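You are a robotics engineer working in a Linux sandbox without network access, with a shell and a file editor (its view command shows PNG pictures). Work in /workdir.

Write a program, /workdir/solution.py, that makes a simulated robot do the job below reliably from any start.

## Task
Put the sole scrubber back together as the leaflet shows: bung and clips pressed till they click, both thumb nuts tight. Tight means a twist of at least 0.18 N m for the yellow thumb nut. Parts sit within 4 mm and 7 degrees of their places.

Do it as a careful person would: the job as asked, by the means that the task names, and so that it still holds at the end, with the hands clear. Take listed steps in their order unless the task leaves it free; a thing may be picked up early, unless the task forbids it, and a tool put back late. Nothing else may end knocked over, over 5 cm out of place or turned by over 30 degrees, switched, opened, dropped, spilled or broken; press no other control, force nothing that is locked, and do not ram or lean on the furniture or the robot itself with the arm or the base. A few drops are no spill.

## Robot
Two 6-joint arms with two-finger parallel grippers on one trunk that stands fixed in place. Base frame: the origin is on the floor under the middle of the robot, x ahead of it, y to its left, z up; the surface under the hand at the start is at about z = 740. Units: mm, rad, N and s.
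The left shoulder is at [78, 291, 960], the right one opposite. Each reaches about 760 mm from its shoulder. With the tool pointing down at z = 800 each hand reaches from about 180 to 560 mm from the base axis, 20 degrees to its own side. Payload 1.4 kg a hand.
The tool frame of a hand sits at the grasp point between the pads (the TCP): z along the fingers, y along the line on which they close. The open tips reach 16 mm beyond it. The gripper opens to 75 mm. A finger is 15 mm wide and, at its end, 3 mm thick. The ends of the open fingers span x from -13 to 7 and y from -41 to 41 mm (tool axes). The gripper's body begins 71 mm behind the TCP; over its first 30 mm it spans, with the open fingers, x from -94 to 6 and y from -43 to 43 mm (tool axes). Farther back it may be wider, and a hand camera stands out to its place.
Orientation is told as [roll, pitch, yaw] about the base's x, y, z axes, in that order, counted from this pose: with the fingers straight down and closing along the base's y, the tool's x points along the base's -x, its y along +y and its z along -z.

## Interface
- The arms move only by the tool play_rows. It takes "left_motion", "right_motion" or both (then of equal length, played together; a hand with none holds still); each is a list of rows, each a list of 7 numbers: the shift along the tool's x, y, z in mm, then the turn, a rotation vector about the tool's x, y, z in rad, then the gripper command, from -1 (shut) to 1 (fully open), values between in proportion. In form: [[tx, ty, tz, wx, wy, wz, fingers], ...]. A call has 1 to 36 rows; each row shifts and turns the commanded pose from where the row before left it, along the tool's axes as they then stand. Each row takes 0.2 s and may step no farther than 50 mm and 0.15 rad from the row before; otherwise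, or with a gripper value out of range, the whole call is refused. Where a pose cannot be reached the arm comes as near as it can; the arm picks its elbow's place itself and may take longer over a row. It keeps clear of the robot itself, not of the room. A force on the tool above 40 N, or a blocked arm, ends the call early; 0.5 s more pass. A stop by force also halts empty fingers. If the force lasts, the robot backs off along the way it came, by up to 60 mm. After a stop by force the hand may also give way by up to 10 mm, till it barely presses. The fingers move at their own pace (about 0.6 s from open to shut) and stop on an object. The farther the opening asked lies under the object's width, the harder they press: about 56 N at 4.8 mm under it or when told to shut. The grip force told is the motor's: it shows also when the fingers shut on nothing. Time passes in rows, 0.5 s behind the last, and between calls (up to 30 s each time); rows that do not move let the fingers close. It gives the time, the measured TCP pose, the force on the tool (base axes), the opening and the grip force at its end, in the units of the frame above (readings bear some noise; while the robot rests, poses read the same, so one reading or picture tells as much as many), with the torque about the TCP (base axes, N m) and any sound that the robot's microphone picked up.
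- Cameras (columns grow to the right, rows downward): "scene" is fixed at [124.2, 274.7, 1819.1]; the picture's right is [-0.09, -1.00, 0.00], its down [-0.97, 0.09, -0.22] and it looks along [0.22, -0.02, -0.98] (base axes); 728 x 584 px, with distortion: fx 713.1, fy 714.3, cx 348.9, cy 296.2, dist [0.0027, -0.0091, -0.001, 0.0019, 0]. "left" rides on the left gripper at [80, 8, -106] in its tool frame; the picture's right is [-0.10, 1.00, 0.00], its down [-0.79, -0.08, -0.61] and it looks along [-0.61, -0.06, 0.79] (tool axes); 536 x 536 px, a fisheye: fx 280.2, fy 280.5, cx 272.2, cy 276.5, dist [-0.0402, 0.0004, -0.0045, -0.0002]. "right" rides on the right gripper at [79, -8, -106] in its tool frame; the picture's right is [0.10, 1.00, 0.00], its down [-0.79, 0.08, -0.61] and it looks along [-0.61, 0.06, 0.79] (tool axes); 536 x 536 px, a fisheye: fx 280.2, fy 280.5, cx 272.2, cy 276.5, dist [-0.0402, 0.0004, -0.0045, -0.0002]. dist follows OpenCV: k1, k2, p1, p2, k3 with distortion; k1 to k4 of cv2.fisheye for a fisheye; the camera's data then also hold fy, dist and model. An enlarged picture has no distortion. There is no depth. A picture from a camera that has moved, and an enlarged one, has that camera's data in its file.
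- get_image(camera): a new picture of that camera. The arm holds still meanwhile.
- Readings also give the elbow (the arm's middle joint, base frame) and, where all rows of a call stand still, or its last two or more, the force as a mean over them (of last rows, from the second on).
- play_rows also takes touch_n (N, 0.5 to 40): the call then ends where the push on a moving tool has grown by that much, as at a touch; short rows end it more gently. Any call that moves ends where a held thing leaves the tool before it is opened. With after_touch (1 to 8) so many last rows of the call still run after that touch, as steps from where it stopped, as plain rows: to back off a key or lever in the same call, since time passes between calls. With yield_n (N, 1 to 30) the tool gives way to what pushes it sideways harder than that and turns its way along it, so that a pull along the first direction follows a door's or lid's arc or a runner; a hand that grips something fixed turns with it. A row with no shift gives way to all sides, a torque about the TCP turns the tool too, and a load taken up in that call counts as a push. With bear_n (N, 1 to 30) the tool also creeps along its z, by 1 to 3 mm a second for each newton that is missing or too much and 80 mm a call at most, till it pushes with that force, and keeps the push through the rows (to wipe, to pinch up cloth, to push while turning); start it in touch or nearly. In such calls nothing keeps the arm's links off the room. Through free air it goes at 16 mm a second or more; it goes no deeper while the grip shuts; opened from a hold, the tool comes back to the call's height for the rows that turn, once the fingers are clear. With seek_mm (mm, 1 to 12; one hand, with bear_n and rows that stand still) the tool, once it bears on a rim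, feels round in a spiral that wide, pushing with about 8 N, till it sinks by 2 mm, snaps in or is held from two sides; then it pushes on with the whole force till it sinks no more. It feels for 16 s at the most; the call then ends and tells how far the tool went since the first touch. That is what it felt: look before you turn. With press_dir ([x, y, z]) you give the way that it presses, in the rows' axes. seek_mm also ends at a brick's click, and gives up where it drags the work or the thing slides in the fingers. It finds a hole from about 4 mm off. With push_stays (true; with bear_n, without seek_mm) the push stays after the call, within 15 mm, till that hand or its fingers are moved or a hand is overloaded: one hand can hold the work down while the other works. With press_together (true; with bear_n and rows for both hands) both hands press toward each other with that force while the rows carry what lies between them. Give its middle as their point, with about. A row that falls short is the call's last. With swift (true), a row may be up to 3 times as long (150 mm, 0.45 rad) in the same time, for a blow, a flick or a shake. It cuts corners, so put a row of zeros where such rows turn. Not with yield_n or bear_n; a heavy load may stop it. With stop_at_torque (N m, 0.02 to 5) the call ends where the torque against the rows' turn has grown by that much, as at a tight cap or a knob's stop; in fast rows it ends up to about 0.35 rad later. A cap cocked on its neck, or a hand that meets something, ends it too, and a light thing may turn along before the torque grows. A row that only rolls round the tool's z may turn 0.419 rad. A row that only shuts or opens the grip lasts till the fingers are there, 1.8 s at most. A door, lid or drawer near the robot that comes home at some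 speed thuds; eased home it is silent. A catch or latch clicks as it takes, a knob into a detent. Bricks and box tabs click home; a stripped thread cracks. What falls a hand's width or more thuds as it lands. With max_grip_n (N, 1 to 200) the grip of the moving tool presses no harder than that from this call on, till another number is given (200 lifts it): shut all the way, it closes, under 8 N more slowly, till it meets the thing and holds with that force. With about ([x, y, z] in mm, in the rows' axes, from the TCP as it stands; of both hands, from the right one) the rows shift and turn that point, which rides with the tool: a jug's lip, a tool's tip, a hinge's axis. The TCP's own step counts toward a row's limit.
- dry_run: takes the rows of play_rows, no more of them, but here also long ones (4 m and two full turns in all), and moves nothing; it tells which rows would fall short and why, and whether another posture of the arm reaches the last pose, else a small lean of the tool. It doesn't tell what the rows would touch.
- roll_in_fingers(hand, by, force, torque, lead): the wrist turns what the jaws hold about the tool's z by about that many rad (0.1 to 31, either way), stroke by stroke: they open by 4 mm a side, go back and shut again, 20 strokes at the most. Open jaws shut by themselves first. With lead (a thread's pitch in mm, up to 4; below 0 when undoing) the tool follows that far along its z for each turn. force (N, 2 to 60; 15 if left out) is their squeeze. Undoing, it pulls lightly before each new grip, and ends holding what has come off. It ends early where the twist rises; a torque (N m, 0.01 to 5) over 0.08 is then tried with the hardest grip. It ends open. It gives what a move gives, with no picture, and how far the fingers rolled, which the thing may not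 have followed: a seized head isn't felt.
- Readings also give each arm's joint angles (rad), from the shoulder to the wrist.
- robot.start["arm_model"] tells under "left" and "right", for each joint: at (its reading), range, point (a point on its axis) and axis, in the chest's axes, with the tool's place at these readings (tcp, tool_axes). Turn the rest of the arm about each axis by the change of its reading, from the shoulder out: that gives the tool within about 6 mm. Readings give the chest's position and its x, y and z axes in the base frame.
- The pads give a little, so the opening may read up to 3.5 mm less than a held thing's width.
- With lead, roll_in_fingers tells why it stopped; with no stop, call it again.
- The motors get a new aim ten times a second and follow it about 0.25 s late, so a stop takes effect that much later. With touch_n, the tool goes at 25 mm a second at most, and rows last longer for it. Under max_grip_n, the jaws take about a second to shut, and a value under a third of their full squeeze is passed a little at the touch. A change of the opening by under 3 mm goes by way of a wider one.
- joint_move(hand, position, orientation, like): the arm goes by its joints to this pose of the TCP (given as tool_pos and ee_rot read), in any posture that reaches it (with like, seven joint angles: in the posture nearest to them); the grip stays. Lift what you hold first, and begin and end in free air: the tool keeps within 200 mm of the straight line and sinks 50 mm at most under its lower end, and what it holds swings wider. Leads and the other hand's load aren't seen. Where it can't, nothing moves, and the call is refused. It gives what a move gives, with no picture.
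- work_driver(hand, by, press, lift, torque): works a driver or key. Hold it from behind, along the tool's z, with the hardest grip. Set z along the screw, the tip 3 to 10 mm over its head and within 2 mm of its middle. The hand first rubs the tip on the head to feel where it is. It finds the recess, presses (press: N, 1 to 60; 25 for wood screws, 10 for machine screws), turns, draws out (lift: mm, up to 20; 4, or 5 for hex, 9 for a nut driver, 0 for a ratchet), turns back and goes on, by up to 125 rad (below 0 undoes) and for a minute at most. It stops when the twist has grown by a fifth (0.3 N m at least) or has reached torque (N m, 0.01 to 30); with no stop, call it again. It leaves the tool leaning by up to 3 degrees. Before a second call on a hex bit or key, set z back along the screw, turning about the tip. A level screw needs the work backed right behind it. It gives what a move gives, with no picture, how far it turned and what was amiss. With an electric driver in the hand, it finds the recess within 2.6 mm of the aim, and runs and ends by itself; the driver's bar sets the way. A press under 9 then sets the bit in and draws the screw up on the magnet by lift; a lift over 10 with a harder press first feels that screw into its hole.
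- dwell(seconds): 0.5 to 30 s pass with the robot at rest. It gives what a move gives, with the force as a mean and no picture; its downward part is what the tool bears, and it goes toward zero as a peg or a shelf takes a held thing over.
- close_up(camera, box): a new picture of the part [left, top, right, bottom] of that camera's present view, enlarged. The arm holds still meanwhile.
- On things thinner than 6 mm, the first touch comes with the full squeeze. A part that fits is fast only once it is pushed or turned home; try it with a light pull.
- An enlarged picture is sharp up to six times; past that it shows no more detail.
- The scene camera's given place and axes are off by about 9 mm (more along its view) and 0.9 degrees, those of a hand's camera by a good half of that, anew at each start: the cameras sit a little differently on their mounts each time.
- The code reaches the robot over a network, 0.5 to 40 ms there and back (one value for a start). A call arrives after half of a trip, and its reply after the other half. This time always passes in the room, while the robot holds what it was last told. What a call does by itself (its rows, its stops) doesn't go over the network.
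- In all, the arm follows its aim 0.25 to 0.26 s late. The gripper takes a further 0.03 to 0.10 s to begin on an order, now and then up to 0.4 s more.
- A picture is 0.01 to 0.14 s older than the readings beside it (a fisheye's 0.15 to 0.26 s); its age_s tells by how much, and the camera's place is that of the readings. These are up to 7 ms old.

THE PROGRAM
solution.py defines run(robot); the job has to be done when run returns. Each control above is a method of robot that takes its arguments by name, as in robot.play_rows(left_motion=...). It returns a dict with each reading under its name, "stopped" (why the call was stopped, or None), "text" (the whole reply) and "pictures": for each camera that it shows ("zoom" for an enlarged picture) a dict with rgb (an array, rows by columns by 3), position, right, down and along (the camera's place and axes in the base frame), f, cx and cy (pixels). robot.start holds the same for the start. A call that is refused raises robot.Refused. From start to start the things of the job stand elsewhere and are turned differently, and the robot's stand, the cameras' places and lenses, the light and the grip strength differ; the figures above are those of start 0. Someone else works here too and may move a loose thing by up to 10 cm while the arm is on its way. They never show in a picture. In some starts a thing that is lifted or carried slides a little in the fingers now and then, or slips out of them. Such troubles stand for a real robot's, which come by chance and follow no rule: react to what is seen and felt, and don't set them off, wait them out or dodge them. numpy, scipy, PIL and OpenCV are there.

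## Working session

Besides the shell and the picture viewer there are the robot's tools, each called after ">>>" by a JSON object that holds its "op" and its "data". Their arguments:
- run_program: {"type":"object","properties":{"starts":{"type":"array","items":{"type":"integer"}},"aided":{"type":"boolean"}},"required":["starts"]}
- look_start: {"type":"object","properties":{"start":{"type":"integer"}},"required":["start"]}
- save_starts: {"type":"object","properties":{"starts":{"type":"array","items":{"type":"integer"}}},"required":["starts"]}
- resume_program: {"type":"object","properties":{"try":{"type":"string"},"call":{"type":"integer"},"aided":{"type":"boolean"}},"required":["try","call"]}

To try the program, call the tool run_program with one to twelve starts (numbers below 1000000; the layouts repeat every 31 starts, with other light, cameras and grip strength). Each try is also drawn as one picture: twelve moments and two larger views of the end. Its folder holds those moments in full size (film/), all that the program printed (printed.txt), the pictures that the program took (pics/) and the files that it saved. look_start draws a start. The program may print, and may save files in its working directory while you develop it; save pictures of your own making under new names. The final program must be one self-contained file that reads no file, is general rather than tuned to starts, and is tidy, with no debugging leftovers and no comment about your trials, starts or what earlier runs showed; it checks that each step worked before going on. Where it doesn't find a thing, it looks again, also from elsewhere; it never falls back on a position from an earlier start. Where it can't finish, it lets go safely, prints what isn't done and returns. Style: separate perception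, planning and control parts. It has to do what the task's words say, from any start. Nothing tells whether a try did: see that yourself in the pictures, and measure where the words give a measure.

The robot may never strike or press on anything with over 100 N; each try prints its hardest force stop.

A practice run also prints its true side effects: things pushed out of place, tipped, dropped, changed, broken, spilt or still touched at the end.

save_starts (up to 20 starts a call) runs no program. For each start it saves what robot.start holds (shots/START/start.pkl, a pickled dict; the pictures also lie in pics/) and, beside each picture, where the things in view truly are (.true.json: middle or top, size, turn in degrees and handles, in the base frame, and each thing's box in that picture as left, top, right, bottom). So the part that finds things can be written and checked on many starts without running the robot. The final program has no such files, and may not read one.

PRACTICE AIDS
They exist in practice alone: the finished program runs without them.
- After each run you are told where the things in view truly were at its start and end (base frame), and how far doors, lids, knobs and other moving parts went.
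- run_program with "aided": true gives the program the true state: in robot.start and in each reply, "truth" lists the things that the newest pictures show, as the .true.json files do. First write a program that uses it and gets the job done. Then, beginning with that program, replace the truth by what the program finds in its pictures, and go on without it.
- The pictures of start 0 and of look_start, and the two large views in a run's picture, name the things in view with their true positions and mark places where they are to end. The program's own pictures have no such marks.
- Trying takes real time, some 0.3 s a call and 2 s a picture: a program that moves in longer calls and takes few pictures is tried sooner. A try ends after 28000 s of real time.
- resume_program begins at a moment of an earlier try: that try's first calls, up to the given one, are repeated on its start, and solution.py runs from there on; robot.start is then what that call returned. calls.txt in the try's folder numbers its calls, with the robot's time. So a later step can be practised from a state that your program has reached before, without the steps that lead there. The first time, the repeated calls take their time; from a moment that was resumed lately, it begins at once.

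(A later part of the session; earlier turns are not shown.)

```bash
cd /workdir && cat src/s_survey.py src/t_handle.py
```

```text
# =============================================================================
# Control: moving about and looking round
# =============================================================================

SIGHTS = ((0, 0, -20), (-270, -40, TABLE), (270, -30, TABLE), (110, 150, TABLE), (0, -160, TABLE))
BLIND_SPOT = vec(0, 125, TABLE)


class Unfinished(Exception):
    """The job can't be carried on."""


class Station:
    """The robot at its table: its arms and eyes, and what it has learnt through them."""

    def __init__(self, robot):
        self.robot = robot
        self.calibration = Calibration(robot.start)
        self.world = World()
        self.eyes = Eyes(robot, self.calibration)
        self.arms = {hand: Arm(robot, hand, self.calibration) for hand in HANDS}
        self.parked = set()
        self.busy = self.held = self.goal = self.last_seen = None

    def planner(self, without=None):
        return Planner(self.calibration, self.world, without)

    def travel(self, arm, tool, load=None, opening=None):
        """Takes a hand to a pose by a clear way, once the other one is out of it."""
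        arm.asked = opening or arm.asked
        for other in self.arms.values():
            if other is not arm:
                self.park(other)
        self.parked.discard(arm.hand)
        self.busy = arm
        self.swing_to(arm, tool, load)

    def swing_to(self, arm, tool, load=None):
        way, room = self.planner().route(arm.hand, arm.aim, arm.joints_for([tool])[0], arm.asked, load)
        note("route", arm.hand, len(way), round(room, 2))  #DEV
        arm.swing(way[1:])

    def park(self, arm):
        if arm.hand not in self.parked:
            self.swing_to(arm, self.planner().parking(arm.hand))
            self.parked.add(arm.hand)

    def look(self, arm, screens=()):
        """A new capture, after the calibration has learnt from it."""
        capture = self.eyes.capture(arm)
        self.sight_scrubber(capture, screens)
        return capture

    def zoom(self, capture, points):
        return self.calibration.shot(self.eyes.close_up(capture, points, 20))

    def sight_scrubber(self, capture, screens=()):
        shot = self.calibration.shot(capture).behind([*self.world.assembled(), *screens])
        fit = fit_scrubber(shot, self.calibration.doubt(capture))
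        used = fit.share > 0.6 and fit.amount > (15 if fit.share > 0.8 else 40) and self.calibration.observe(capture, fit)
        show_scrubber(self, capture, shot, fit, used)  #DEV
        return used

    def overview(self):
        """The scene camera's shot, set right by the scrubber where it shows that."""
        shot = self.eyes.overview()
        fit = fit_scrubber(shot.behind(self.world.assembled()), 0.025, 0.01)
        note("overview", round(fit.share, 2), round(fit.amount), fit.pose.twist)  #DEV
        if fit.share > 0.5:
            shot.view.pose = fit.pose.inv() @ shot.view.pose
        return shot

    def locate_scrubber(self):
        """Finds the scrubber roughly, turning the arms aside for another look if need be. Gives the hands' captures."""
        captures = [self.eyes.capture(arm, self.robot.start["pictures"][hand]) for hand, arm in self.arms.items()]
        shots = [self.eyes.overview(self.robot.start["pictures"]["scene"]), *map(self.calibration.shot, captures)]
        for bearing in (0.3, -0.3, 0.8, None):
            pose, score = max(map(find_scrubber, shots), key=score_of)
            note("scrubber", pose.p, round(math.degrees(pose.yaw)), round(score, 2))  #DEV
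            if score > 0.68:
                self.calibration.set_scrubber(pose)
                return captures
            if bearing is None:
                raise Unfinished("the scrubber was not found")
            for arm in self.arms.values():
                foot, yaw = arm.kinematics.foot, bearing * np.sign(arm.kinematics.foot[1])
                tool = tool_pose((*(foot + turn_z(yaw)[:, 0] * 290)[:2], 1050), yaw, 0.3)
                arm.swing([arm.kinematics.joints_of(tool)])
                captures.append(self.eyes.capture(arm))
            shots = [self.eyes.overview(), *map(self.calibration.shot, captures[-2:])]

    def survey(self):
        """Looks over the table with both hands, sets the calibration right and notes all things."""
        captures = self.locate_scrubber()
        planner = self.planner()
        for hand, arm in self.arms.items():
            for tool in filter(None, (planner.lookout(hand, vec(*sight)) for sight in SIGHTS)):
                self.travel(arm, tool)
                captures.append(self.eyes.capture(arm))
            self.park(arm)
            captures.append(self.eyes.capture(arm))
            fingers = fit_fingers(self.calibration, [capture for capture in captures if capture.hand == hand])
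            note("fingers", hand, round(fingers.share, 2), fingers.pose.twist)  #DEV
            if fingers.share > 0.6:
                self.calibration.set_camera(hand, fingers)
        unused = [capture for capture in sorted(captures, key=self.off_centre) if not self.sight_scrubber(capture)]
        if len(unused) == len(captures):
            raise Unfinished("the scrubber was not seen clearly")
        shots = [self.overview(), *map(self.calibration.shot, captures)]
        self.world.take_stock(shots)
        show_world(self, shots)  #DEV

    def look_from_above(self, place, earlier=(), thing=None):
        """Takes a hand, if possible the busy one, to where it looks down on a place and a thing; gives its pose or None."""
        planner, arms = self.planner(thing), sorted(self.arms.values(), key=lambda arm: arm is not self.busy)
        for sights, arm in itertools.product(([place], [place + 15 * UP], []), arms):
            tool = planner.lookout(arm.hand, place, earlier, sights)
            if tool:
                self.travel(arm, tool, opening=WIDE_OPEN)
                return tool
        return None

    def search_for(self, kind, thorough):
        """Looks for things of a kind, first round where one was last seen, until none is lacking or else everywhere."""
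        world, places, earlier = self.world, [BLIND_SPOT, *np.array(SIGHTS, float)], []
        if self.last_seen is not None:
            places = [self.last_seen + step for step in vec((0, 0, 0), (0, 0, 0), (90, 0, 0), (-90, 0, 0))] + places
        for count, place in enumerate(places):
            if count == 2:
                for arm in self.arms.values():
                    self.park(arm)
                world.take_in([self.overview().behind(world.screens())], kind)
            if not thorough and not world.lacks(kind):
                return
            tool = self.look_from_above(vec(*place[:2], world.level_at(place) + 8), earlier)
            if tool:
                earlier.append(tool)
                capture = self.look(self.busy)
                world.take_in([self.calibration.shot(capture).behind(world.screens())], kind)
                show_world(self, [self.calibration.shot(capture)], [kind])  #DEV

    def off_centre(self, capture):
        """The angle between the scrubber and the clearest part of a capture's view."""
        camera, tool = (get(capture.hand, capture.joints) for get in (self.calibration.camera, self.calibration.tool))
        return math.acos(-unit(camera.p) @ tool.R @ CLEAR_SIGHT)


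# =============================================================================
# Control: taking and setting parts
# =============================================================================

TAPS_PER_LOOK = 4
CLICK_FORCES = (26, 32)
CLIP_INSET = 1.0


class Handler(Station):
    """Takes parts from the table and sets them into their seats."""

    def study(self, arm, thing):
        """Looks closely at a loose thing; gives it as it lies now, or None if it is gone."""
        world, kind = self.world, thing.kind
        screens = world.screens() + world.bodies(thing)
        capture = self.look(arm)
        level = max(world.level_at(thing.middle), thing.pose(kind.corners)[:, 2].min() - 4)
        seen = identify([self.calibration.shot(capture).behind(screens)], kind, thing.middle, level, 14)
        note("study", kind.name, round(seen.score, 2), seen.middle - thing.middle)  #DEV
        world.loose.remove(thing)
        if seen.score > 0.6:
            zoom = self.zoom(capture, seen.pose(kind.corners)).behind(screens)
            fit = fit_any_rest(zoom, kind, [seen.pose, thing.pose], level)
            show_part("rest", zoom, kind, fit, seen.pose)  #DEV
            if fit.share > 0.27:
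                world.loose.append(Thing(kind, fit.pose, max(seen.score, 0.9)))
                return world.loose[-1]
        world.doubted.append(thing)
        self.last_seen = thing.middle
        world.take_in([self.calibration.shot(capture).behind(world.screens())], kind)
        return None

    def approach(self, thing, pick):
        """Takes a hand up to a thing and looks at it; gives the thing and the pick as they are now, or None for either."""
        arm, planner = self.arms[pick.held.hand], self.planner(thing)
        hidden = planner.in_sight(arm.hand, pick.start, thing.pose(thing.kind.skin)).mean() < 0.6
        if hidden:
            self.look_from_above(thing.middle, thing=thing)
        else:
            self.travel(arm, pick.start, opening=pick.opening)
        seen = self.study(self.busy, thing)
        if seen is None or np.linalg.norm(seen.middle - thing.middle) > 20:
            return seen, None
        planned, pick = pick, self.planner(seen).pick_again(seen, pick)
        if pick and (hidden or pick.start.gap(planned.start)[1] > 0.3):
            self.travel(arm, pick.start, opening=pick.opening)
            self.look(arm)
        return seen, pick

    def take(self, thing, pick):
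        """Picks a thing up; gives it as Held, or None if it wasn't where it was expected or wasn't caught."""
        thing, pick = self.approach(thing, pick)
        if not pick:
            return None
        arm, (near, far) = self.arms[pick.held.hand], pick.along(pick.way_in)
        arm.asked = pick.opening
        arm.glide([far, near])
        arm.settle(near, PAD, 1.2, tries=2)
        arm.glide([pick.tool], 5)
        arm.settle(pick.tool, PAD, 1.2, tries=2)
        note("at part", pick.tool.inv()(arm.tool.p), np.degrees(pick.tool.gap(arm.tool)[1]).round(2))  #DEV
        grip = arm.tool.inv() @ pick.tool @ pick.held.grip
        if pick.tool.gap(arm.tool)[0] < 4:
            arm.grip(0)
            note("gripped", arm.opening, "of", pick.held.width, pick.tool.inv()(arm.tool.p), arm.reply[arm.hand + "_grasp_force"])  #DEV
        if not -5 < arm.opening - pick.held.width < 2:
            arm.grip(pick.opening)
            arm.relax()
            arm.glide([near, far])
            return None
        self.world.loose.remove(thing)
        self.held = dataclasses.replace(pick.held, grip=grip.shifted((0, -grip(thing.kind.middle)[1], 0)))
        arm.relax()
        arm.glide(pick.along(pick.way_out))
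        return self.held

    def inspect(self, held):
        """Looks at the scrubber and at the held part, and tells how far that part lay from where it was thought to."""
        arm, kind = self.arms[held.hand], held.kind
        capture = self.look(arm, [(kind.body, arm.tool @ held.grip)])
        expected = arm.tool @ held.grip
        zoom = self.zoom(capture, expected(kind.corners)).behind(self.world.screens())
        fit = fit_held(zoom, kind, arm.tool, held.grip)
        show_part("held", zoom, kind, fit, expected, [(SCRUBBER_BODY + [drum(7.4, (-53, -52), centre=(0, WELL_Y))], Pose())])  #DEV
        if fit.share < 0.2:
            return 0.0
        held.grip = arm.tool.inv() @ fit.pose
        distance, angle = kind.gap(expected, fit.pose)
        return distance + 100 * angle

    def bring(self, held, seat):
        """Carries a part over a seat and sees how it lies; gives the seat as it is best turned for that, or None."""
        arm, kind, hover = self.arms[held.hand], held.kind, None
        for _ in range(3):
            turned, cost = self.planner().best_place(held, seat, hover)
            if cost == np.inf:
                return None
            hover = held.tool_for(turned, hover_height(kind, seat))
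            self.travel(arm, hover, held.grip(kind.skin))
            if self.inspect(held) < 12:
                return turned
        return None

    def offset(self, held, seat):
        return self.arms[held.hand].tool(held.grip.p) - seat.p

    def enter_upright(self, held, aim):
        """Lines a held part up just over its opening and lets it a little way in."""
        arm, kind = self.arms[held.hand], held.kind
        if kind is CLIP:
            aim = aim.shifted((-CLIP_INSET * np.sign(aim.p[0]), 0, 0))
        arm.glide([held.tool_for(aim, kind.entry + 7)], 8)
        arm.settle(held.tool_for(aim, kind.entry + 3.5), held.grip.p, 0.6, 3, max(kind.shape.size / 2, 50))
        state(self, arm, held, aim, "settled")  #DEV
        arm.feel_along([held.tool_for(aim, min(kind.entry - 8, kind.inside - 4))], 2.5)

    def enter_by_corner(self, held, aim):
        """Dips a corner of a close-fitting plate into its opening, slides it against both walls and levels it there."""
        arm, mouth, half = self.arms[held.hand], aim.shifted(UP * held.kind.entry), held.kind.corners.max(axis=0) * (1, 1, 0)
        ways = []
        for side in grid((-1, 1), (-1, 1), [0]):
            leaning = mouth.turned(np.cross(UP, side * 4 / (half + UP)), mouth.p + side * half)
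            poses = [leaning.shifted(side * along + UP * z) for along, z in ((-2.5, 9), (-2.5, 4), (-2.5, -4), (6, -4))]
            ways.append([held.tool_for(pose) for pose in (*poses, mouth.shifted(side * 6 - UP * 12))])
        over, near, *inward = ways[self.planner().costs(arm.hand, ways, held.width).argmin()]
        arm.glide([over], 8)
        arm.settle(near, held.grip.p, 0.7, 3, 100)
        state(self, arm, held, aim, "settled")  #DEV
        arm.feel_along(inward, 3)

    def press_home(self, held, seat):
        """Presses a part that is in its opening down, and tells whether it went home."""
        arm, kind = self.arms[held.hand], held.kind
        arm.sounds.clear()
        arm.push(held.tool_for(seat), held.grip.p, -3 * UP)
        state(self, arm, held, seat, "lowered")  #DEV
        for force in CLICK_FORCES if kind.clicks else (10,):
            if arm.latched() if kind.clicks else self.offset(held, seat)[2] < 3:
                break
            arm.push(held.tool_for(seat), held.grip.p, -force * UP)
            state(self, arm, held, seat, f"pressed {force}")  #DEV
            if self.offset(held, seat)[2] > 3.5:
                break
        arm.relax()
        state(self, arm, held, seat, "relaxed")  #DEV
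        return arm.latched() if kind.clicks else self.offset(held, seat)[2] < 5

    def set_in(self, held, seat, landings):
        """Feels for a seat's opening and takes a part home; notes where it landed in vain, and tells whether it is home."""
        arm, kind = self.arms[held.hand], held.kind
        for _ in range(TAPS_PER_LOOK):
            aim = seat.shifted(next_tap(kind, landings))
            (self.enter_by_corner if kind is SIEVE else self.enter_upright)(held, aim)
            state(self, arm, held, seat, "entered")  #DEV
            landing = self.offset(held, seat)
            if landing[2] < kind.inside and self.press_home(held, seat):
                return True
            landings.append(aim.p - seat.p if kind in (SIEVE, CLIP) else landing)
            arm.relax()
            arm.feel_along([arm.tool.shifted(UP * (kind.entry + 8 - self.offset(held, seat)[2]))], 6)
            if landing[2] < kind.inside < kind.entry:
                break
        arm.glide([held.tool_for(seat, hover_height(kind, seat))])
        return False

    def let_go(self, held, rise):
        arm = self.arms[held.hand]
        arm.relax()
        arm.grip(min(held.width + 2 * RELEASE_GAP, WIDE_OPEN))
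        self.held = None
        arm.glide([arm.tool.shifted(UP * rise)])

    def stopover_for(self, held):
        return self.planner().best_stopover([(0.0, held)], self.world.free_seats(held.kind))[2]

    def set_down(self, held, pose):
        """Sets a held part down on the table, in another pose if it turns out to lie differently in the fingers."""
        arm, kind = self.arms[held.hand], held.kind
        self.travel(arm, held.tool_for(pose, STOPOVER_HEIGHT), held.grip(kind.skin))
        if self.inspect(held) > 12:
            pose = self.stopover_for(held) or pose
            self.travel(arm, held.tool_for(pose, STOPOVER_HEIGHT), held.grip(kind.skin))
            self.inspect(held)
        arm.glide([held.tool_for(pose, 10)])
        arm.settle(held.tool_for(pose, 6), held.grip.p, 1.5, tries=2)
        arm.feel_along([held.tool_for(pose, -5)], 2.5)
        state(self, arm, held, pose, "set down")  #DEV
        self.world.loose.append(Thing(kind, pose, 1.0))
        self.let_go(held, STOPOVER_HEIGHT + 10)

    def view_seated(self, arm, kind, seat):
        """A fit of a part that should sit in a seat, from where the hand stands."""
        capture = self.look(arm, [(kind.body, seat)])
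        others = [(solids, pose) for solids, pose in self.world.screens() if solids is not kind.body]
        zoom = self.zoom(capture, seat(kind.corners)).behind(others)
        fit = fit_seated(zoom, kind, seat)
        show_part("done", zoom, kind, fit, seat)  #DEV
        tell_truth(self, kind)  #DEV
        return fit
```

```bash
cd /workdir && cat src/z_main.py exp/m7.py exp/m8.py exp/harness.py; cat build.py
```

```text
# =============================================================================
# The job
# =============================================================================

ATTEMPTS = 16
LOOKS_PER_GRIP = 3


class Job(Handler):
    """Puts the parts in, one after the other, and copes with what goes wrong."""

    def mount(self, kind):
        """Gets one more part of a kind into a seat, and gives that seat."""
        done, stalled = len(self.world.seated), None
        for _ in range(ATTEMPTS):
            try:
                if stalled:
                    self.recover(stalled)
                stalled = None
                if len(self.world.seated) == done:
                    self.advance(kind)
                if len(self.world.seated) > done:
                    return self.world.seated[-1][1]
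            except Stopped as stop:
                stalled = stop.arm
        raise Unfinished(f"the {kind.name} would not go into its place")

    def advance(self, kind):
        """Takes a part, unless one is held, and brings it to its seat or to a stopover."""
        if not self.held:
            thing, pick, self.goal = self.choose(kind)
            if not self.take(thing, pick):
                return
        if self.goal in kind.seats:
            self.fit_in(self.held, self.goal)
        else:
            self.set_down(self.held, self.goal)

    def choose(self, kind):
        """The thing to take next, how to take it and where to; what lies on the scrubber comes first."""
        world, seats = self.world, self.world.free_seats(kind)
        for thorough in (False, True):
            if thorough or world.lacks(kind):
                self.search_for(kind, thorough)
            options = []
            for thing in world.candidates(kind)[:len(seats)]:
                cost, pick, goal = self.planner(thing).choose(thing, seats)
                note("PLAN", kind.name, thing.middle, "cost %.1f" % cost, pick and (pick.held.hand, 'askew' if pick.askew else round(math.degrees(pick.grasp.tilt)), pick.opening, pick.held.width), goal and goal.p)  #DEV
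                cost += 20 * (world.level_at(thing.middle) <= BOARD_TOP) + 40 * (world.credit(thing) < 0.7)
                options += [(cost, thing, pick, goal)] if pick else []
            if options:
                return min(options, key=cost_of)[1:]
        raise Unfinished(f"no {kind.name} was found where a hand can take it")

    def fit_in(self, held, seat):
        """Sets a held part into a seat and lets it go; failing that, makes a place on the table its goal."""
        landings = []
        for _ in range(LOOKS_PER_GRIP):
            grip, turned = held.grip, self.bring(held, seat)
            checkpoint("hover", self)  #DEV
            if turned is None:
                break
            if grip.gap(held.grip)[0] > 1.5:
                landings.clear()
            if self.set_in(held, turned, landings):
                self.world.seated.append((held.kind, seat))
                self.let_go(held, hover_height(held.kind, seat))
                self.confirm(self.arms[held.hand], held.kind, turned)
                return
        self.goal = self.stopover_for(held) or seat

    def confirm(self, arm, kind, seat):
        """Looks whether the part that was set in last sits right, and counts it as loose again if it doesn't."""
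        fit = self.view_seated(arm, kind, seat)
        if fit.share < 0.25 and self.look_from_above(seat(kind.middle)):
            fit = self.view_seated(self.busy, kind, seat)
        distance, angle = kind.gap(seat, fit.pose)
        if fit.share > 0.45 and (distance > 4 or angle > math.radians(7)):
            self.world.seated.pop()
            self.world.loose.append(Thing(kind, fit.pose, 1.0))
        elif fit.share < 0.2 and not kind.clicks:
            self.world.seated.pop()
            self.last_seen = seat.p

    def recover(self, arm):
        """Gets a hand clear after a stop, and notes it if its part has slipped out."""
        note("RECOVER", arm.hand, arm.opening, arm.tool.p)  #DEV
        if self.held:
            arm.grip(0)
        if self.held and arm.opening < 0.5 * self.held.width:
            self.last_seen, self.held = arm.tool(self.held.grip.p), None
        if not self.held:
            arm.grip(min(arm.opening + 2 * RELEASE_GAP, WIDE_OPEN))
        arm.glide([arm.tool.shifted(UP * np.clip(STUD_TOP + 30 - arm.tool.p[2], 0, 40))])

    def finish(self):
        """Sets down whatever is still held, and takes the hands clear."""
        for _ in range(3):
            try:
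                if self.held:
                    pose = self.stopover_for(self.held)
                    self.set_down(self.held, pose) if pose else self.let_go(self.held, 0)
                for arm in self.arms.values():
                    self.park(arm)
                return
            except Stopped as stop:
                with contextlib.suppress(Stopped):
                    self.recover(stop.arm)


def run(robot):
    job, remaining = Job(robot), [kind for kind in STEPS for _ in kind.seats]
    try:
        job.survey()
        while remaining:
            checkpoint("step", job, remaining)  #DEV
            seat = job.mount(remaining[0])
            if remaining[0] is NUT:
                job.tighten(seat)
            remaining.pop(0)
    except (Unfinished, Stopped, robot.Refused) as trouble:
        print(f"Stopped early: {trouble}. Not done: {', '.join(kind.name for kind in remaining)}.")
    job.finish()


def nut_truth(st, seat):
    S = st.calibration.stand()
    near = [t for t in DEV.get("truth", []) if "nut" in t["name"] and np.linalg.norm(S(vec(*t["centre"]))[:2] - seat.p[:2]) < 15]
    return (near[0]["yaw"], near[0]["foot_top_z"][0] - 812, near[0]["tilt"], near[0]["centre"][2]) if near else None


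def log_stroke(st, arm, tool, seat, tag):
    K = arm.slopes(arm.joints, PAD)
    tau = STIFFNESS * (arm.kinematics.joints_of(arm.command) - arm.lead() - arm.joints)
    along = np.linalg.solve(K, vec(0, 0, 0, 0, 0, -1))
    F, M = vec(*arm.reply[arm.hand + "_force"]), vec(*arm.reply[arm.hand + "_moment"])
    note("  ", tag, nut_truth(st, seat), "lag %.1f" % np.degrees(rotvec_of(arm.tool.R @ tool.R.T))[2], "off", (arm.tool(PAD) - tool(PAD)).round(1), "work %.2f" % (tau @ along), "F", F.round(), "Mz", M[2],
         "open", arm.opening, "grip", arm.reply[arm.hand + "_grasp_force"], arm.sounds)
    arm.sounds.clear()


def tighten(self, seat, grip=10, press=0, stop=None, destroy=False):
    home = seat.shifted(-THREAD_LENGTH * UP)
    cost, hand, level = self.planner().best_stroke(home)
    arm = self.arms[hand]
    note("STROKES", hand, len(level), round(cost, 1), "tilt", np.degrees(level[0].lean).round(), grip, press, stop)
    self.travel(arm, backed_off(level[0]).shifted(UP * 7), opening=STROKE_OPENING)
    self.look(arm)
    checkpoint("nut", self, seat)
    height, still, last = 5.0, 0, nut_truth(self, seat)
    arm.glide([level[0].shifted(UP * height)], 5)
    arm.settle(level[0].shifted(UP * height), PAD, 1.2, tries=2)
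    log_stroke(self, arm, level[0].shifted(UP * height), seat, "at")
    for n in range(32):
        tools = [tool.shifted(UP * height) for tool in level]
        path = arm.joints_for(tools)
        rows = []
        if n:
            arm.asked = STROKE_OPENING
            back = path[:max(np.argmin(np.abs(path - arm.aim).sum(axis=1)), 1)][::-1]
            rows = arm.still(1) + arm.rows_along(back)
            if stop or n < 3:
                arm.play(rows + arm.still(1))
                log_stroke(self, arm, tools[0], seat, "   back")
                rows = []
        arm.asked = 0
        rows += arm.still(1)
        for q in path[1:]:
            rows += arm.rows_along([q], arm.slopes(q, PAD).T @ vec(0, 0, -press / 1000, 0, 0, 0) / STIFFNESS)
        try:
            arm.play(rows + arm.still(1), max_grip_n=grip, **(dict(stop_at_torque=stop) if stop else {}))
        except Stopped as why:
            note("    stopped after", np.degrees(tools[0].gap(arm.tool)[1]).round(1))
        log_stroke(self, arm, tools[-1], seat, f"stroke {n}")
        if press:
            arm.relax()
        now = nut_truth(self, seat)
        if now and last and abs(wrap(now[0] - last[0], 360)) < 15 and n > 4:
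            still += 1
            if still > 1:
                break
        if now and n == 8 and now[1] > 65.5:
            press += 4
            note("no descent: press", press)
        last = now
        height = max(height - 0.42, 0)
    checkpoint("down", self, seat)
    arm.asked = STROKE_OPENING
    arm.play(arm.still(1) + arm.rows_along(path[:max(np.argmin(np.abs(path - arm.aim).sum(axis=1)), 3)][::-1][:-2]) + arm.still(1))
    start = tools[2]
    log_stroke(self, arm, start, seat, "   back")
    for force, angles in (((20, range(2, 13, 2)), (200, range(2, 31, 2))) if destroy else ()):
        arm.grip(0, force)
        arm.sounds.clear()
        for angle in angles:
            tool = start.turned(-UP * math.radians(angle), home.p)
            arm.feel_along([tool], 3)
            cracked = "crack" in " ".join(arm.sounds)
            log_stroke(self, arm, tool, seat, f"twist {force} {angle}")
            if cracked:
                break
        arm.relax()
        arm.grip(STROKE_OPENING)
        arm.glide([start], 5)
    if not destroy:
        arm.grip(0, 25)
        try:
            arm.play(arm.rows_along(arm.line([start.turned(-UP * math.radians(15), home.p)], 1.5)) + arm.still(1), stop_at_torque=0.3)
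        except Stopped:
            note("    stopped after", np.degrees(start.gap(arm.tool)[1]).round(1))
        log_stroke(self, arm, start.turned(-UP * math.radians(15), home.p), seat, "final")
        arm.relax()
        arm.grip(STROKE_OPENING)
    arm.glide([backed_off(arm.tool)], 8)
    log_stroke(self, arm, start, seat, "away")
    self.view_seated(arm, NUT, home)


plain_run = run
SETTINGS = {16: [(10, 0, None, True), (10, 2, 0.15, True)], 18: [(6, 2, None, True), (20, 0, 0.2, True)],
            29: [(14, 0, None, False), (8, 0, 0.1, False)]}


def body(robot):
    job = Job(robot)
    job.survey()
    settings = SETTINGS.get(layout_of(job))
    remaining = [BRUSH, BRUSH, NUT, NUT] if settings else [kind for kind in STEPS for _ in kind.seats]
    try:
        while remaining:
            checkpoint("step", job, remaining)
            seat = job.mount(remaining[0])
            if remaining[0] is NUT:
                tighten(job, seat, *(settings.pop(0) if settings else ()))
            remaining.pop(0)
    except (Unfinished, Stopped) as trouble:
        print(f"Stopped early: {trouble}. Not done: {', '.join(kind.name for kind in remaining)}.")
    job.finish()


run = harnessed(body)


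def body(robot):
    random, out = np.random.default_rng(1), []
    began = time.time()
    while len(out) < 700 and time.time() - began < 500:
        hand = HANDS[len(out) % 2]
        K, start = Kinematics(robot.start, hand), read_pose(robot.start, hand)
        side = 1 if hand == "left" else -1
        end = vec(random.uniform(120, 200), side * random.uniform(-200, 620), random.choice([755, 770, 800, 830, 870, 920, 980]))
        away = unit(vec(1, 0, 0) if side * end[1] < 430 else (end - (0, side * 400, 0)) * (1, 1, 0))
        bearing = math.atan2(*(end + 90 * away - K.foot)[1::-1])
        yaw, tilt = bearing + random.uniform(-2, 2), random.uniform(-0.7, 1.0)
        tools = [tool_pose(end + away * d, yaw, tilt) for d in np.arange(34, -1, -1) * 6.0]
        q, reach = K.solve(np.array([t.R for t in tools]), np.array([t.p for t in tools]))
        ok = np.minimum(reach, K.room(q)) > 8
        count = int(np.argmin(np.append(ok, False)))
        if count < 15:
            continue
        tools, opening = tools[:count], random.choice([26, 50, 75])
        rows, now = [], start
        for tool in tools:
            step, now = now.inv() @ tool, tool
            rows.append([*map(float, step.p), *map(float, rotvec_of(step.R)), float(2 * opening / 75 - 1)])
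        try:
            reply = robot.robot.dry_run(**{hand + "_motion": rows})
        except robot.Refused as why:
            note("refused", why)
            continue
        out.append((hand, opening, [(t.R, t.p) for t in tools], reply["text"]))
    pickle.dump(out, open("probes.pkl", "wb"))
    note(len(out), time.time() - began)


run = harnessed(body)


# ---- development harness ----
import pickle, time, traceback, os, copy
np.set_printoptions(precision=2, suppress=True, linewidth=200)
T0 = time.time()
DEV = dict(robot=None, n=0, images=True)


def note(*a):
    r = DEV["robot"]
    with open("notes.txt", "a") as f:
        print(f"[{r.calls if r else 0:3d} {time.time() - T0:4.0f}s]", *a, file=f)


def _dot(im, p, col, r=14):
    if np.abs(p).max() < 5000:
        cv2.circle(im, tuple(map(int, np.round(p * 16))), r, col, -1, cv2.LINE_AA, 4)


def save_overlay(name, shot, edges=(), wires=()):
    if not DEV["images"]:
        return
    im = shot.view.rgb.copy()
    for solids, pose in wires:
        eye = pose.inv()(shot.eye)
        P = np.vstack([s.outline(eye, 3 / shot.scale(pose(solids[0].middle)))[0] for s in solids])
        ok = cast(solids, eye, unit(P - eye))[0] > np.linalg.norm(P - eye, axis=1) - 1.0
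        for p in shot.view.project(pose(P[ok])):
            _dot(im, p, (255, 0, 255), 8)
    for shape, pose in edges:
        e = shape.match(shot, pose, 3.5)
        for p, w, x, rr in zip(shot.view.project(pose(e.points)), e.weights, e.expected, e.misfit(pose)):
            _dot(im, p, (0, 255, 0) if w > .3 * x and abs(rr) < 1.4 else (255, 0, 0))
    os.makedirs("dbg", exist_ok=True)
    DEV["n"] += 1
    cv2.imwrite(f"dbg/{DEV['robot'].calls:03d}_{DEV['n']:03d}_{name}.jpg", im[:, :, ::-1])


def show_scrubber(station, capture, shot, fit, used):
    note("  base", capture.hand, "share %.2f amount %d" % (fit.share, fit.amount), used, np.degrees(fit.pose.twist[:3]), fit.pose.p,
         "chi %.1f" % station.calibration.last[1] if used else "")
    save_overlay("base", shot, [(SCRUBBER, fit.pose)])


def show_part(name, shot, kind, fit, guess, wires=()):
    d = (guess.inv() @ fit.pose).twist
    note("  " + name, kind.name, "share %.2f amount %d" % (fit.share, fit.amount), np.degrees(guess.R @ d[:3]), guess.R @ d[3:])
    save_overlay(name, shot, [(kind.shape, fit.pose)], wires)
    keep_shot(name, shot, kind=kind, fit=fit.pose, guess=guess, tool=shot.screens[0][1])


def state(st, arm, held, turned, tag):
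    part = arm.tool @ held.grip
    note("   ", tag, "off", part.p - turned.p, "rot", np.degrees(rotvec_of(part.R @ turned.R.T)), "F", arm.reply[arm.hand + "_force"], "M", arm.reply[arm.hand + "_moment"], "open", arm.opening, "short", np.degrees(arm.aim - arm.joints), arm.sounds)


def true_of(word):
    return [{k: t[k] for k in t if k in ("centre", "yaw", "tilt", "foot_top_z", "size")} for t in DEV.get("truth", []) if word in t["name"]]


def show_world(st, shots, kinds=STEPS):
    for k in kinds:
        note(k.name, *[f"{t.middle[:2].round()} yaw {math.degrees(t.pose.yaw):.0f} lean {math.degrees(t.pose.lean):.0f} s {t.score:.2f};" for t in st.world.candidates(k)])
    save_overlay("world", shots[0], wires=st.world.bodies() + ([(st.world.board, Pose())] if st.world.board else []) + st.world.leaflet[:1])


class Recorder:
    """Counts calls and keeps the replies without their pixels."""

    def __init__(self, robot, calls=0):
        self.robot, self.calls, self.log = robot, calls, []
        self.start, self.Refused = robot.start, robot.Refused

    def __getattr__(self, name):
        def call(**kw):
            self.calls += 1
            try:
                began = time.time()
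                reply = getattr(self.robot, name)(**kw)
                reply["real_s"] = time.time() - began
            except self.Refused as e:
                note("REFUSED", name, e)
                raise
            light = {k: v for k, v in reply.items() if k != "pictures"}
            light["pictures"] = {c: {**p, "rgb": cv2.imencode(".png", p["rgb"], [cv2.IMWRITE_PNG_COMPRESSION, 1])[1]} for c, p in reply.get("pictures", {}).items()}
            self.log.append((self.calls, name, kw, light))
            if reply.get("stopped"):
                note("STOPPED", reply["stopped"])
            if reply.get("truth"):
                DEV["truth"] = reply["truth"]
            extra = [l for l in reply["text"].split("\n") if "out of reach" in l or not l.startswith(("left", "right", "time_s", "chest", "stops so", "truth"))]
            if extra and name not in ("get_image", "close_up"):
                note("TEXT", extra, {k: v for k, v in reply.items() if not k.startswith(("left", "right", "time_s", "chest", "text", "pictures", "stopped", "truth", "real_s"))})
            return reply
        return call

    def save(self):
        pickle.dump(dict(start=self.start, log=self.log), open("log.pkl", "wb"))


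def _shared():
    names = {"robot": DEV["robot"]}
    for i, k in enumerate(STEPS):
        names[f"kind{i}"] = k
        names.update({f"seat{i}_{j}": s for j, s in enumerate(k.seats)})
        names.update({f"hold{i}_{j}": s for j, s in enumerate(k.holds)})
    names.update({n: v for n, v in globals().items() if isinstance(v, (type, Solid))})
    return names


def checkpoint(name, *state, quiet=False):
    ids = {id(v): n for n, v in _shared().items()}

    class P(pickle.Pickler):
        def persistent_id(self, obj):
            return ids.get(id(obj))

        def reducer_override(self, obj):
            if id(type(obj)) in ids and not isinstance(obj, type) and type(obj).__module__ == Pose.__module__:
                return object.__new__, (type(obj),), obj.__dict__
            return NotImplemented
    os.makedirs("ck", exist_ok=True)
    P(open(f"ck/{DEV['robot'].calls:03d}_{name}.pkl", "wb")).dump(state)
    quiet or note("CHECKPOINT", name)


def restore(path):
    names = _shared()

    class U(pickle.Unpickler):
        def persistent_load(self, n):
            return names.get(n)
    return U(open(path, "rb")).load()


def harnessed(body, calls=0):
    def run(robot):
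        DEV["robot"] = robot = Recorder(robot, calls)
        try:
            body(robot)
        except Exception:
            note(traceback.format_exc())
            print(traceback.format_exc()[-600:])
        finally:
            robot.save()
            note("end")
    return run


def keep_shot(name, shot, **more):
    """Saves a placed shot for offline work."""
    view = copy.copy(shot.view)
    view.rgb = cv2.imencode(".png", view.rgb, [cv2.IMWRITE_PNG_COMPRESSION, 1])[1]
    checkpoint("shot_" + name, Shot(view, shot.white, shot.screens), more, quiet=True)


BASES = [(452, 192), (376, 47), (358, 447), (484, 36), (396, 56), (472, 200), (480, 316), (505, 177), (468, -20), (412, 64), (524, 84), (476, 4), (404, 192), (456, 312), (520, 44), (448, -308), (400, 324), (532, -92), (532, 28), (472, -112), (376, 156), (408, 140), (468, -108), (477, -36), (460, 96), (504, 60), (464, -336), (444, 216), (524, 152), (432, 108), (416, -48)]


def layout_of(st):
    return int(np.argmin(np.linalg.norm(np.array(BASES) - st.calibration.state[:2], axis=1)))


def tell_truth(st, kind):
    S = st.calibration.stand()
    for t in DEV.get("truth", []):
        if t["name"].split()[-2:] == kind.name.split()[-2:] or kind is SIEVE and "sieve" in t["name"]:
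            note("    TRUE", S(vec(*t["centre"])), "yaw %.0f" % (t["yaw"] + math.degrees(S.yaw)), "tilt", t["tilt"], t["foot_top_z"], {k: v for k, v in t.items() if k not in ("name", "centre", "yaw", "tilt", "foot_top_z", "size", "box", "boxes")})
"""build.py [exp/main.py]: development build with harness;  build.py final: the plain program."""
import sys,glob,os,re
head=open('/workdir/src/0_head.py').read() if os.path.exists('/workdir/src/0_head.py') else ''
text=head+''.join(open(f).read() for f in sorted(glob.glob('/workdir/src/[a-x]_*.py')))
if sys.argv[1:]==['final']:
    text=''.join(l for l in (text+open('/workdir/src/z_main.py').read()).splitlines(True) if not l.rstrip().endswith('#DEV'))
else:
    if os.path.exists('/workdir/src/z_main.py'): text+=open('/workdir/src/z_main.py').read()
    text+=open('/workdir/exp/harness.py').read()
    text+=open(sys.argv[1]).read() if len(sys.argv)>1 else '\n\nrun = harnessed(run)\n'
open('/workdir/solution.py','w').write(text)
```

```bash
cd /workdir && cat src/g_calib.py src/h_find.py
```

```text
# =============================================================================
# Perception: where the hands and cameras truly are
# =============================================================================


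def read_pose(reply, hand):
    return Pose(Rotation.from_euler("xyz", reply[hand + "_ee_rot"]).as_matrix() @ TOOL_DOWN, reply[hand + "_tool_pos"])


@dataclass
class Capture:
    """A hand camera's picture with the arm's joints and opening at that moment."""
    hand: str
    joints: np.ndarray
    opening: float
    picture: dict
    white: np.ndarray


def wrist_sag(joints):
    """How far the wrist's joints give under the gripper's weight."""
    sag = np.zeros_like(joints)
    sag[..., 3] = 0.0165 * np.sin(joints[..., 1:4].sum(axis=-1))
    sag[..., 4] = 0.0107 * np.cos(joints[..., 4])
    return sag


class Calibration:
    """A Kalman filter for the scrubber's place (x, y, z, yaw) and for each arm's joint, foot and camera errors."""

    JOINT_ERRORS = {"left": slice(4, 10), "right": slice(18, 24)}
    FOOT_ERRORS = {"left": slice(10, 12), "right": slice(24, 26)}
    CAMERA_ERRORS = {"left": slice(12, 18), "right": slice(26, 32)}
    CAMERA_SPREAD = spread_of(0.009, 7.0)
    STEPS = np.eye(32) * 1e-4

    def __init__(self, start):
        self.arms = {hand: Kinematics(start, hand) for hand in HANDS}
        self.mounts = {hand: read_pose(start, hand).inv() @ View(start["pictures"][hand]).pose for hand in HANDS}
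        self.state = np.zeros(32)
        self.state[2] = TABLE_HEIGHT - TABLE
        self.covariance = np.diag(np.square([50, 50, 4, 0.1] + ([0.03] * 6 + [0.014] * 2 + [0] * 6) * 2))
        for hand in HANDS:
            self.covariance[self.CAMERA_ERRORS[hand], self.CAMERA_ERRORS[hand]] = self.CAMERA_SPREAD

    def stand(self, hand=None, state=None):
        """The robot's base frame in the work frame, as it leans for one of the arms."""
        state = self.state if state is None else state
        lean = Pose().turned((*state[self.FOOT_ERRORS[hand]], 0), self.arms[hand].foot) if hand else Pose()
        return upright(*state[:4]).inv() @ lean

    def tool(self, hand, joints, state=None):
        errors = (self.state if state is None else state)[self.JOINT_ERRORS[hand]] + wrist_sag(joints)
        return self.stand(hand, state) @ self.arms[hand].tool_at(joints + errors)

    def camera(self, hand, joints, state=None):
        error = (self.state if state is None else state)[self.CAMERA_ERRORS[hand]]
        return self.tool(hand, joints, state) @ Pose().nudged(error).inv() @ self.mounts[hand]

    def solve(self, hand, tools):
        """The joint readings that truly give these tool poses, and the slack in mm that is left at each."""
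        stand, arm = self.stand(hand).inv(), self.arms[hand]
        joints, reach = arm.solve(stand.R @ np.array([tool.R for tool in tools]), stand([tool.p for tool in tools]))
        joints = joints - self.state[self.JOINT_ERRORS[hand]]
        joints = joints - wrist_sag(joints)
        return joints, np.minimum(reach, arm.room(joints))

    def shot(self, capture):
        view = View(capture.picture)
        view.pose = self.camera(capture.hand, capture.joints)
        return Shot(view, capture.white, [(gripper_solids(capture.opening), self.tool(capture.hand, capture.joints)),
                                          (TRUNK, self.stand())])

    def moved(self, hand, travel):
        """The joints' errors change a little with the way that they travel."""
        errors = self.JOINT_ERRORS[hand]
        self.covariance[errors, errors] += np.diag(np.minimum(travel / 0.5, 1) * 0.0035 ** 2)

    def set_camera(self, hand, fingers):
        """Takes the camera's error from a fit of the fingers in the tool's frame."""
        errors = self.CAMERA_ERRORS[hand]
        self.state[errors] = fingers.pose.twist
        self.covariance[errors, errors] = fingers.covariance + spread_of(0.002, 0.5)

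    def set_scrubber(self, pose):
        """Moves the work frame to a first guess of the scrubber's pose."""
        placed = self.stand().inv() @ pose
        self.state[[0, 1, 3]] = *placed.p[:2], placed.yaw

    def observe(self, capture, scrubber):
        """Learns from a fit of the scrubber in a capture's shot, unless it disagrees with all that is known."""
        in_camera = self.camera(capture.hand, capture.joints).inv() @ scrubber.pose

        def misfit(state):
            return (self.camera(capture.hand, capture.joints, state) @ in_camera).twist

        noise, state = scrubber.covariance + spread_of(0.0012, 0.2), self.state
        for _ in range(3):
            error = misfit(state)
            slopes = np.stack([(misfit(state + step) - error) / 1e-4 for step in self.STEPS], 1)
            error += slopes @ (self.state - state)
            doubt = np.linalg.inv(slopes @ self.covariance @ slopes.T + noise)
            gain = self.covariance @ slopes.T @ doubt
            state = self.state - gain @ error
        self.last = misfit(self.state), error @ doubt @ error  #DEV
        if error @ doubt @ error > 80:
            return False
        self.state, self.covariance = state, self.covariance - gain @ slopes @ self.covariance
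        self.covariance = (self.covariance + self.covariance.T) / 2
        return True

    def doubt(self, capture):
        """By how many rad the scrubber may lie off its expected place in a capture."""
        camera = self.camera(capture.hand, capture.joints)
        slopes = np.stack([(camera @ self.camera(capture.hand, capture.joints, self.state + step).inv()).twist / 1e-4
                           for step in self.STEPS], 1)
        spread = np.diag(slopes @ self.covariance @ slopes.T)
        return math.sqrt(spread[:3].sum() / 4 + spread[3:].sum() / (camera.p @ camera.p))


def fit_fingers(calibration, captures):
    """Fits the open fingers in the tool's frame, on what stays dark through several captures."""
    view = View(captures[0].picture)
    view.pose = calibration.mounts[captures[0].hand]
    light = np.max([capture.picture["rgb"] / capture.white for capture in captures], axis=0)
    view.rgb = np.clip(light * 200, 0, 255).astype(np.uint8)
    shot = Shot(view, np.full(3, 200, np.float32))
    fingers = Shape(DARK, finger_solids(WIDE_OPEN) + palm_solids(WIDE_OPEN)[:3])
    shifts = grid(both_ways(9, 1.5), both_ways(9, 1.5), both_ways(18, 2)) @ view.pose.R.T
    start, _ = search([shot], fingers, [Pose()], shifts, 1500)
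    return fit_shape(shot, fingers, Pose(), Calibration.CAMERA_SPREAD, (8, 6, 4, 3, 3), start)


# =============================================================================
# Perception: finding things
# =============================================================================


@dataclass(eq=False)
class Thing:
    """Something that was seen, and how well it matched its kind."""
    kind: Kind
    pose: Pose
    score: float

    @property
    def middle(self):
        return self.pose(self.kind.middle)


class Plan:
    """A patch of a surface as a grid of points, onto which the images of several shots are laid."""

    def __init__(self, shots, x, y, step, lay):
        self.shots, self.step = shots, step
        columns, rows = np.arange(*x, step), np.arange(*y, step)
        self.points = lay(grid(columns, rows, [0]).reshape(len(columns), len(rows), 3))

    def blend(self, image_of):
        """The mean of the shots' images, the near and steep ones counting most, and where any shows the ground."""
        total, weight = np.zeros(self.points.shape[:2], np.float32), np.zeros(self.points.shape[:2], np.float32)
        for shot in self.shots:
            values, seen = shot.look_up(image_of(shot), self.points)
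            worth = seen * view_worth(shot, self.points)
            total, weight = total + worth * values, weight + worth
        return total / (weight + 1e-6), weight > 0.01

    def peaks(self, shape, size, count):
        """Places where a shape's stain stands out in a patch of about that size, the clearest first."""
        values, seen = self.blend(shape.stain)
        inner, outer, cover = (cv2.GaussianBlur(np.float32(image), (0, 0), share * size / self.step)
                               for image, share in ((values, 0.3), (values, 0.8), (seen, 0.8)))
        standout = (inner - outer / np.maximum(cover, 0.3)) * seen
        tops = np.nonzero((standout == ndimage.maximum_filter(standout, round(size / self.step))) & (standout > 0.06))
        return self.points[tops][np.argsort(-standout[tops])[:count]]


def view_worth(shot, points):
    """How well a shot would show things at some points: the nearer and the steeper, the better."""
    offset = shot.eye - points
    distance = np.linalg.norm(offset, axis=-1)
    return np.minimum(shot.view.focal[0] / distance, 1.5) ** 2 * (offset[..., 2] / distance) ** 2


def find_scrubber(shot):
    """A first guess of the scrubber's pose, with its studs away from the origin, and its likeness."""
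    best = Pose(), -1.0
    for x, y, _ in Plan([shot], (100, 1000), (-900, 900), 20, upright(0, 0, -15)).peaks(SCRUBBER, 220, 2):
        poses = [upright(x, y, 0, math.atan2(y, x) - math.pi / 2 + yaw) for yaw in both_ways(1.4, 0.14)]
        pose, _ = search([shot], SCRUBBER, poses, level_shifts(72, 12), 400)
        found = search([shot], SCRUBBER, [pose.turned(UP * yaw) for yaw in both_ways(0.1, 0.05)], level_shifts(12, 4), 900)
        best = max(best, found, key=score_of)
    return best


def fit_scrubber(shot, doubt, lean=0.06):
    """Fits the scrubber, which may lie `doubt` rad off its place as the camera sees it."""
    start, radii = Pose(), (10, 6, 4, 3)
    if doubt > 0.015:
        start, radii = search_round_eye(shot, SCRUBBER, start, min(2.5 * doubt, 0.16))[0], (16, 10, 6, 4, 3)
    return fit_shape(shot, SCRUBBER, start, spread_of((lean, lean, 0.06), 15.0), radii)


def find_leaflet(shots):
    """The leaflet's pose behind the scrubber, and its likeness."""
    step, half = 5, 600
    sheet = Plan([], (-210, 211), (0, 298), step, Pose()).points
    stamp = np.float32(sum(ink * np.all(np.abs(sheet[..., :2] - (x, y)) < (w, h), axis=-1) for x, y, w, h, ink in DRAWINGS))

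    def match(plane):
        dark, seen = Plan(shots, (-half, half), (0, 298), step, plane @ SHEET).blend(lambda shot: shot.image(DULL))
        ink = cv2.morphologyEx(np.float32(np.where(seen, dark, 1)), cv2.MORPH_TOPHAT, np.ones((15, 15), np.uint8)) * seen
        scores = cv2.matchTemplate(np.minimum(ink, 0.3), stamp, cv2.TM_CCOEFF_NORMED)[:, 0]
        return plane @ upright(scores.argmax() * step - half + 210, 0, 0), scores.max()

    pose, _ = max((match(upright(-150, y, TABLE)) for y in range(60, 220, 10)), key=score_of)
    planes = [pose @ upright(0, y, 0, yaw) for y, yaw in grid(both_ways(8, 4), both_ways(0.09, 0.03))]
    return max(map(match, planes), key=score_of)


def find_board(plan):
    """The draining board's solids: the wooden patch nearest to the scrubber, if there is one."""
    wooden = plan.blend(lambda shot: shot.image(WOOD, 1))[0] > 0.45
    labels, count = ndimage.label(ndimage.binary_opening(wooden, iterations=2))
    patches = [plan.points[labels == label] for label in range(1, count + 1)]
    patches = [patch for patch in patches if len(patch) * plan.step ** 2 > 5000]
    if not patches:
        return []
    patch = min(patches, key=lambda patch: np.linalg.norm(patch.mean(axis=0)))
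    middle, size, angle = cv2.minAreaRect(np.float32(patch[:, :2]))
    outline = cv2.boxPoints((middle, (size[0] + plan.step, size[1] + plan.step), angle))
    return [Solid([(x, y, z) for x, y in outline for z in (TABLE, BOARD_TOP - 2)])]


def match_rest(shot, kind, rest, place, level, reach):
    """The likeliest pose for a thing that rests one way within reach of a place, and its likeness."""
    if isinstance(kind.shape, Dots):
        plane = upright(*place[:2], level)
        pose, _ = kind.shape.search(shot, plane, 0.6 * kind.shape.size + reach, np.arange(0, math.pi, 0.07), 1.5)
        pose, score = kind.shape.search(shot, pose, 0.6 * kind.shape.size, both_ways(0.05, 0.02), 1.0)
        return pose, min(score / 0.8, 1)
    on_end = abs(rest[2, 2]) > 0.5
    yaws = ROUND if not on_end else ROUND[:1] if kind.alike is ROUND else ROUND[:12]
    step = max(kind.shape.size / 16, reach / 5)
    poses = [kind.resting(yaw @ rest, *place[:2], level) for yaw in yaws]
    pose, _ = search([shot], kind.shape, poses, level_shifts(reach, step), 200)
    poses = [pose.turned(UP * yaw, pose(kind.middle)) for yaw in (both_ways(0.17, 0.085) if len(yaws) > 1 else [0])]
    return search([shot], kind.shape, poses, level_shifts(step, step / 3), 600)


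def identify(shots, kind, place, level, reach):
    """The likeliest way for a thing of a kind to rest within reach of a place, going by the best two of some shots."""
    best = None
    for rest in kind.rests:
        found = sorted((match_rest(shot, kind, rest, place, level, reach) for shot in shots), key=score_of, reverse=True)
        score = np.mean([score for _, score in found[:2]]) - 0.05 * (rest is not kind.rests[0])
        if best is None or score > best.score:
            best = Thing(kind, found[0][0], score)
        if best.score > 0.84 or best.score < 0.3:
            break
    return best


def best_shots(shots, place, size, count):
    """The shots that show most of a thing of some size at a place, and show it best."""
    around = place + grid(*[(-size / 2, size / 2)] * 2, (0, size / 2))
    worth = [shot.look_up(shot.view.rgb, around)[1].mean() ** 3 * view_worth(shot, place) for shot in shots]
    return [shots[index] for index in np.argsort(worth)[::-1][:count] if worth[index] > 0.1 * max(worth)]


def fit_part(shot, kind, guess, tight, loose, reach=(5, 5, 3.5)):
    """Fits a part near a guess, with the looser of two spreads only where that plainly does better."""
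    start = kind.shape.nearby(shot, [guess], reach)
    near, far = (fit_shape(shot, kind.shape, guess, spread, (9, 6, 4.5, 3.5, 3), start) for spread in (tight, loose))
    return far if far.share > near.share + 0.05 else near


def fit_resting(shot, kind, guess):
    """Fits a part that rests on its level, or leans a little."""
    axes = guess.R.T
    return fit_part(shot, kind, guess, spread_of((0.004, 0.004, 0.15), (5, 5, 2.5), axes), spread_of(0.15, 6, axes))


def fit_any_rest(shot, kind, guesses, level):
    """Fits a part near some guesses; if none does well, also as it might rest there in other ways."""
    def merit(fit):
        return fit.share + 0.1 * (fit.pose.lean < 0.3)

    best = max((fit_resting(shot, kind, guess) for guess in guesses), key=merit)
    if merit(best) > 0.8 or len(kind.rests) == 1:
        return best
    others = [match_rest(shot, kind, rest, best.pose(kind.middle), level, 8)[0] for rest in kind.rests]
    return max([best] + [fit_resting(shot, kind, guess) for guess in others], key=merit)


def fit_held(shot, kind, tool, grip):
    """Fits a part between the fingers, where it may have slid; `grip` is its pose in the tool's frame."""
    guess, axes = tool @ grip, grip.R.T
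    tight, loose = spread_of(0.005, (2, 1, 2), axes), spread_of((0.04, 0.15, 0.04), (4, 1, 4), axes)
    fit = fit_part(shot, kind, guess, tight, loose)
    if fit.share < 0.9:
        swung = [guess.turned(tool.R[:, 1] * angle, tool(PAD)) for angle in both_ways(0.6, 0.1)]
        slid = kind.shape.nearby(shot, swung, (2, 16, 10.5))
        other = fit_part(shot, kind, slid, loose, loose)
        fit = other if other.share > fit.share + 0.04 else fit
    return fit


def fit_seated(shot, kind, seat):
    """Fits a part that should sit in its seat."""
    return fit_part(shot, kind, seat, spread_of(0.01, 0.8), spread_of(0.15, 6))


class World:
    """What is known of the table: the leaflet, the board, the loose things and the parts that sit in their seats."""

    def __init__(self):
        self.leaflet = [([LEAFLET_BODY], upright(x, 100, TABLE)) for x in (-150, -350)]
        self.board, self.loose, self.doubted, self.seated = [], [], [], []

    def take_stock(self, shots):
        """Notes all that some shots show. Unless it is found, the leaflet is taken to be wherever it might stand."""
        leaflet, score = find_leaflet([shot.behind([(SCRUBBER_BODY, Pose())]) for shot in shots])
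        note("leaflet", leaflet.p, round(math.degrees(leaflet.yaw)), round(score, 2))  #DEV
        if score > 0.45:
            self.leaflet = [([LEAFLET_BODY], leaflet)]
        shots = [shot.behind(self.screens()) for shot in shots]
        self.board = find_board(self.plan(shots, BOARD_TOP - TABLE))
        for kind in STEPS:
            self.take_in(shots, kind)

    def free_seats(self, kind):
        return [seat for seat in kind.seats if not any(taken is seat for _, taken in self.seated)]

    def credit(self, thing):
        """A thing's score, less for each time that a close look didn't find it there."""
        misses = [old for old in self.doubted if old.kind is thing.kind and old.pose.gap(thing.pose)[0] < 15]
        return thing.score - 0.15 * len(misses)

    def candidates(self, kind):
        """The loose things of a kind, the surest first."""
        return sorted((thing for thing in self.loose if thing.kind is kind), key=lambda thing: -self.credit(thing))

    def lacks(self, kind):
        """Whether fewer things of a kind are surely known than are still needed."""
        return sum(self.credit(thing) > 0.7 for thing in self.candidates(kind)) < len(self.free_seats(kind))

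    def level_at(self, places):
        """The height of what a thing would rest on at some places."""
        x, y = np.abs(places[..., 0]), places[..., 1]
        level = np.full(x.shape, TABLE)
        for board in self.board:
            level[board.depth(places * (1, 1, 0) + UP * (TABLE + 3)) < 0] = BOARD_TOP
        level[(x < 138) & (np.abs(y) < 88)] = 0
        level[(x < 56) & (np.abs(y - WELL_Y) < 39)] = -52 if self.free_seats(SIEVE) else -33
        return level

    def assembled(self):
        return [(kind.body, seat) for kind, seat in self.seated]

    def screens(self):
        return [(SCRUBBER_BODY, Pose()), *self.leaflet, *self.assembled()]

    def bodies(self, without=None):
        things = [thing for kind in STEPS for thing in self.candidates(kind)[:len(self.free_seats(kind))]]
        return [(thing.kind.body, thing.pose) for thing in things if thing is not without]

    def obstacles(self, without=None):
        return [(self.board + WALL, Pose()), *self.screens(), *self.bodies(without)]

    def plan(self, shots, height):
        return Plan(shots, *TABLE_TOP, 4.0, lambda places: places + UP * (self.level_at(places)[..., None] + height))

    def take_in(self, shots, kind):
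        """Notes the things of a kind that some shots show, in place of those that were known there."""
        size = np.median(kind.shape.high - kind.shape.low)
        heights = (60, 20) if kind is BOTTLE else (kind.resting(np.eye(3), 0, 0, 3)(kind.middle)[2],)
        seen = []
        for place in np.vstack([self.plan(shots, height).peaks(kind.shape, size, len(kind.seats) + 3) for height in heights]):
            clearest = best_shots(shots, place, size, 3)
            if clearest:
                seen.append(identify(clearest, kind, place, self.level_at(place), 0.3 * kind.shape.size + 5))
        self.loose = [thing for thing in self.loose
                      if thing.kind is not kind or not any(in_plain_sight(shot, thing) for shot in shots)]
        for thing in seen:
            self.note(thing)

    def note(self, new):
        """Keeps a thing, unless something that matches better stands in its place, or a seated part."""
        def near(middle):
            return np.linalg.norm((middle - new.middle)[:2]) < 0.5 * new.kind.shape.size + 5

        twins = [old for old in self.candidates(new.kind) if near(old.middle)]
        in_seat = any(near(seat.p) for kind, seat in self.seated if kind is new.kind)
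        if new.score > 0.62 and on_table(new.middle) and not in_seat and all(new.score > old.score - 0.03 for old in twins):
            self.loose = [thing for thing in self.loose if thing not in twins] + [new]


def on_table(places, margin=0.0):
    low, high = np.transpose(TABLE_TOP)
    return np.all((places[..., :2] > low + margin) & (places[..., :2] < high - margin), axis=-1)


def in_plain_sight(shot, thing):
    corners = thing.pose(thing.kind.corners[thing.kind.corners[:, 2] > thing.kind.middle[2]])
    seen = shot.view.inside(shot.view.project(corners), 25) & ~shot.hides(corners, 6.0)
    return seen.all() and view_worth(shot, thing.middle) > 0.4
```

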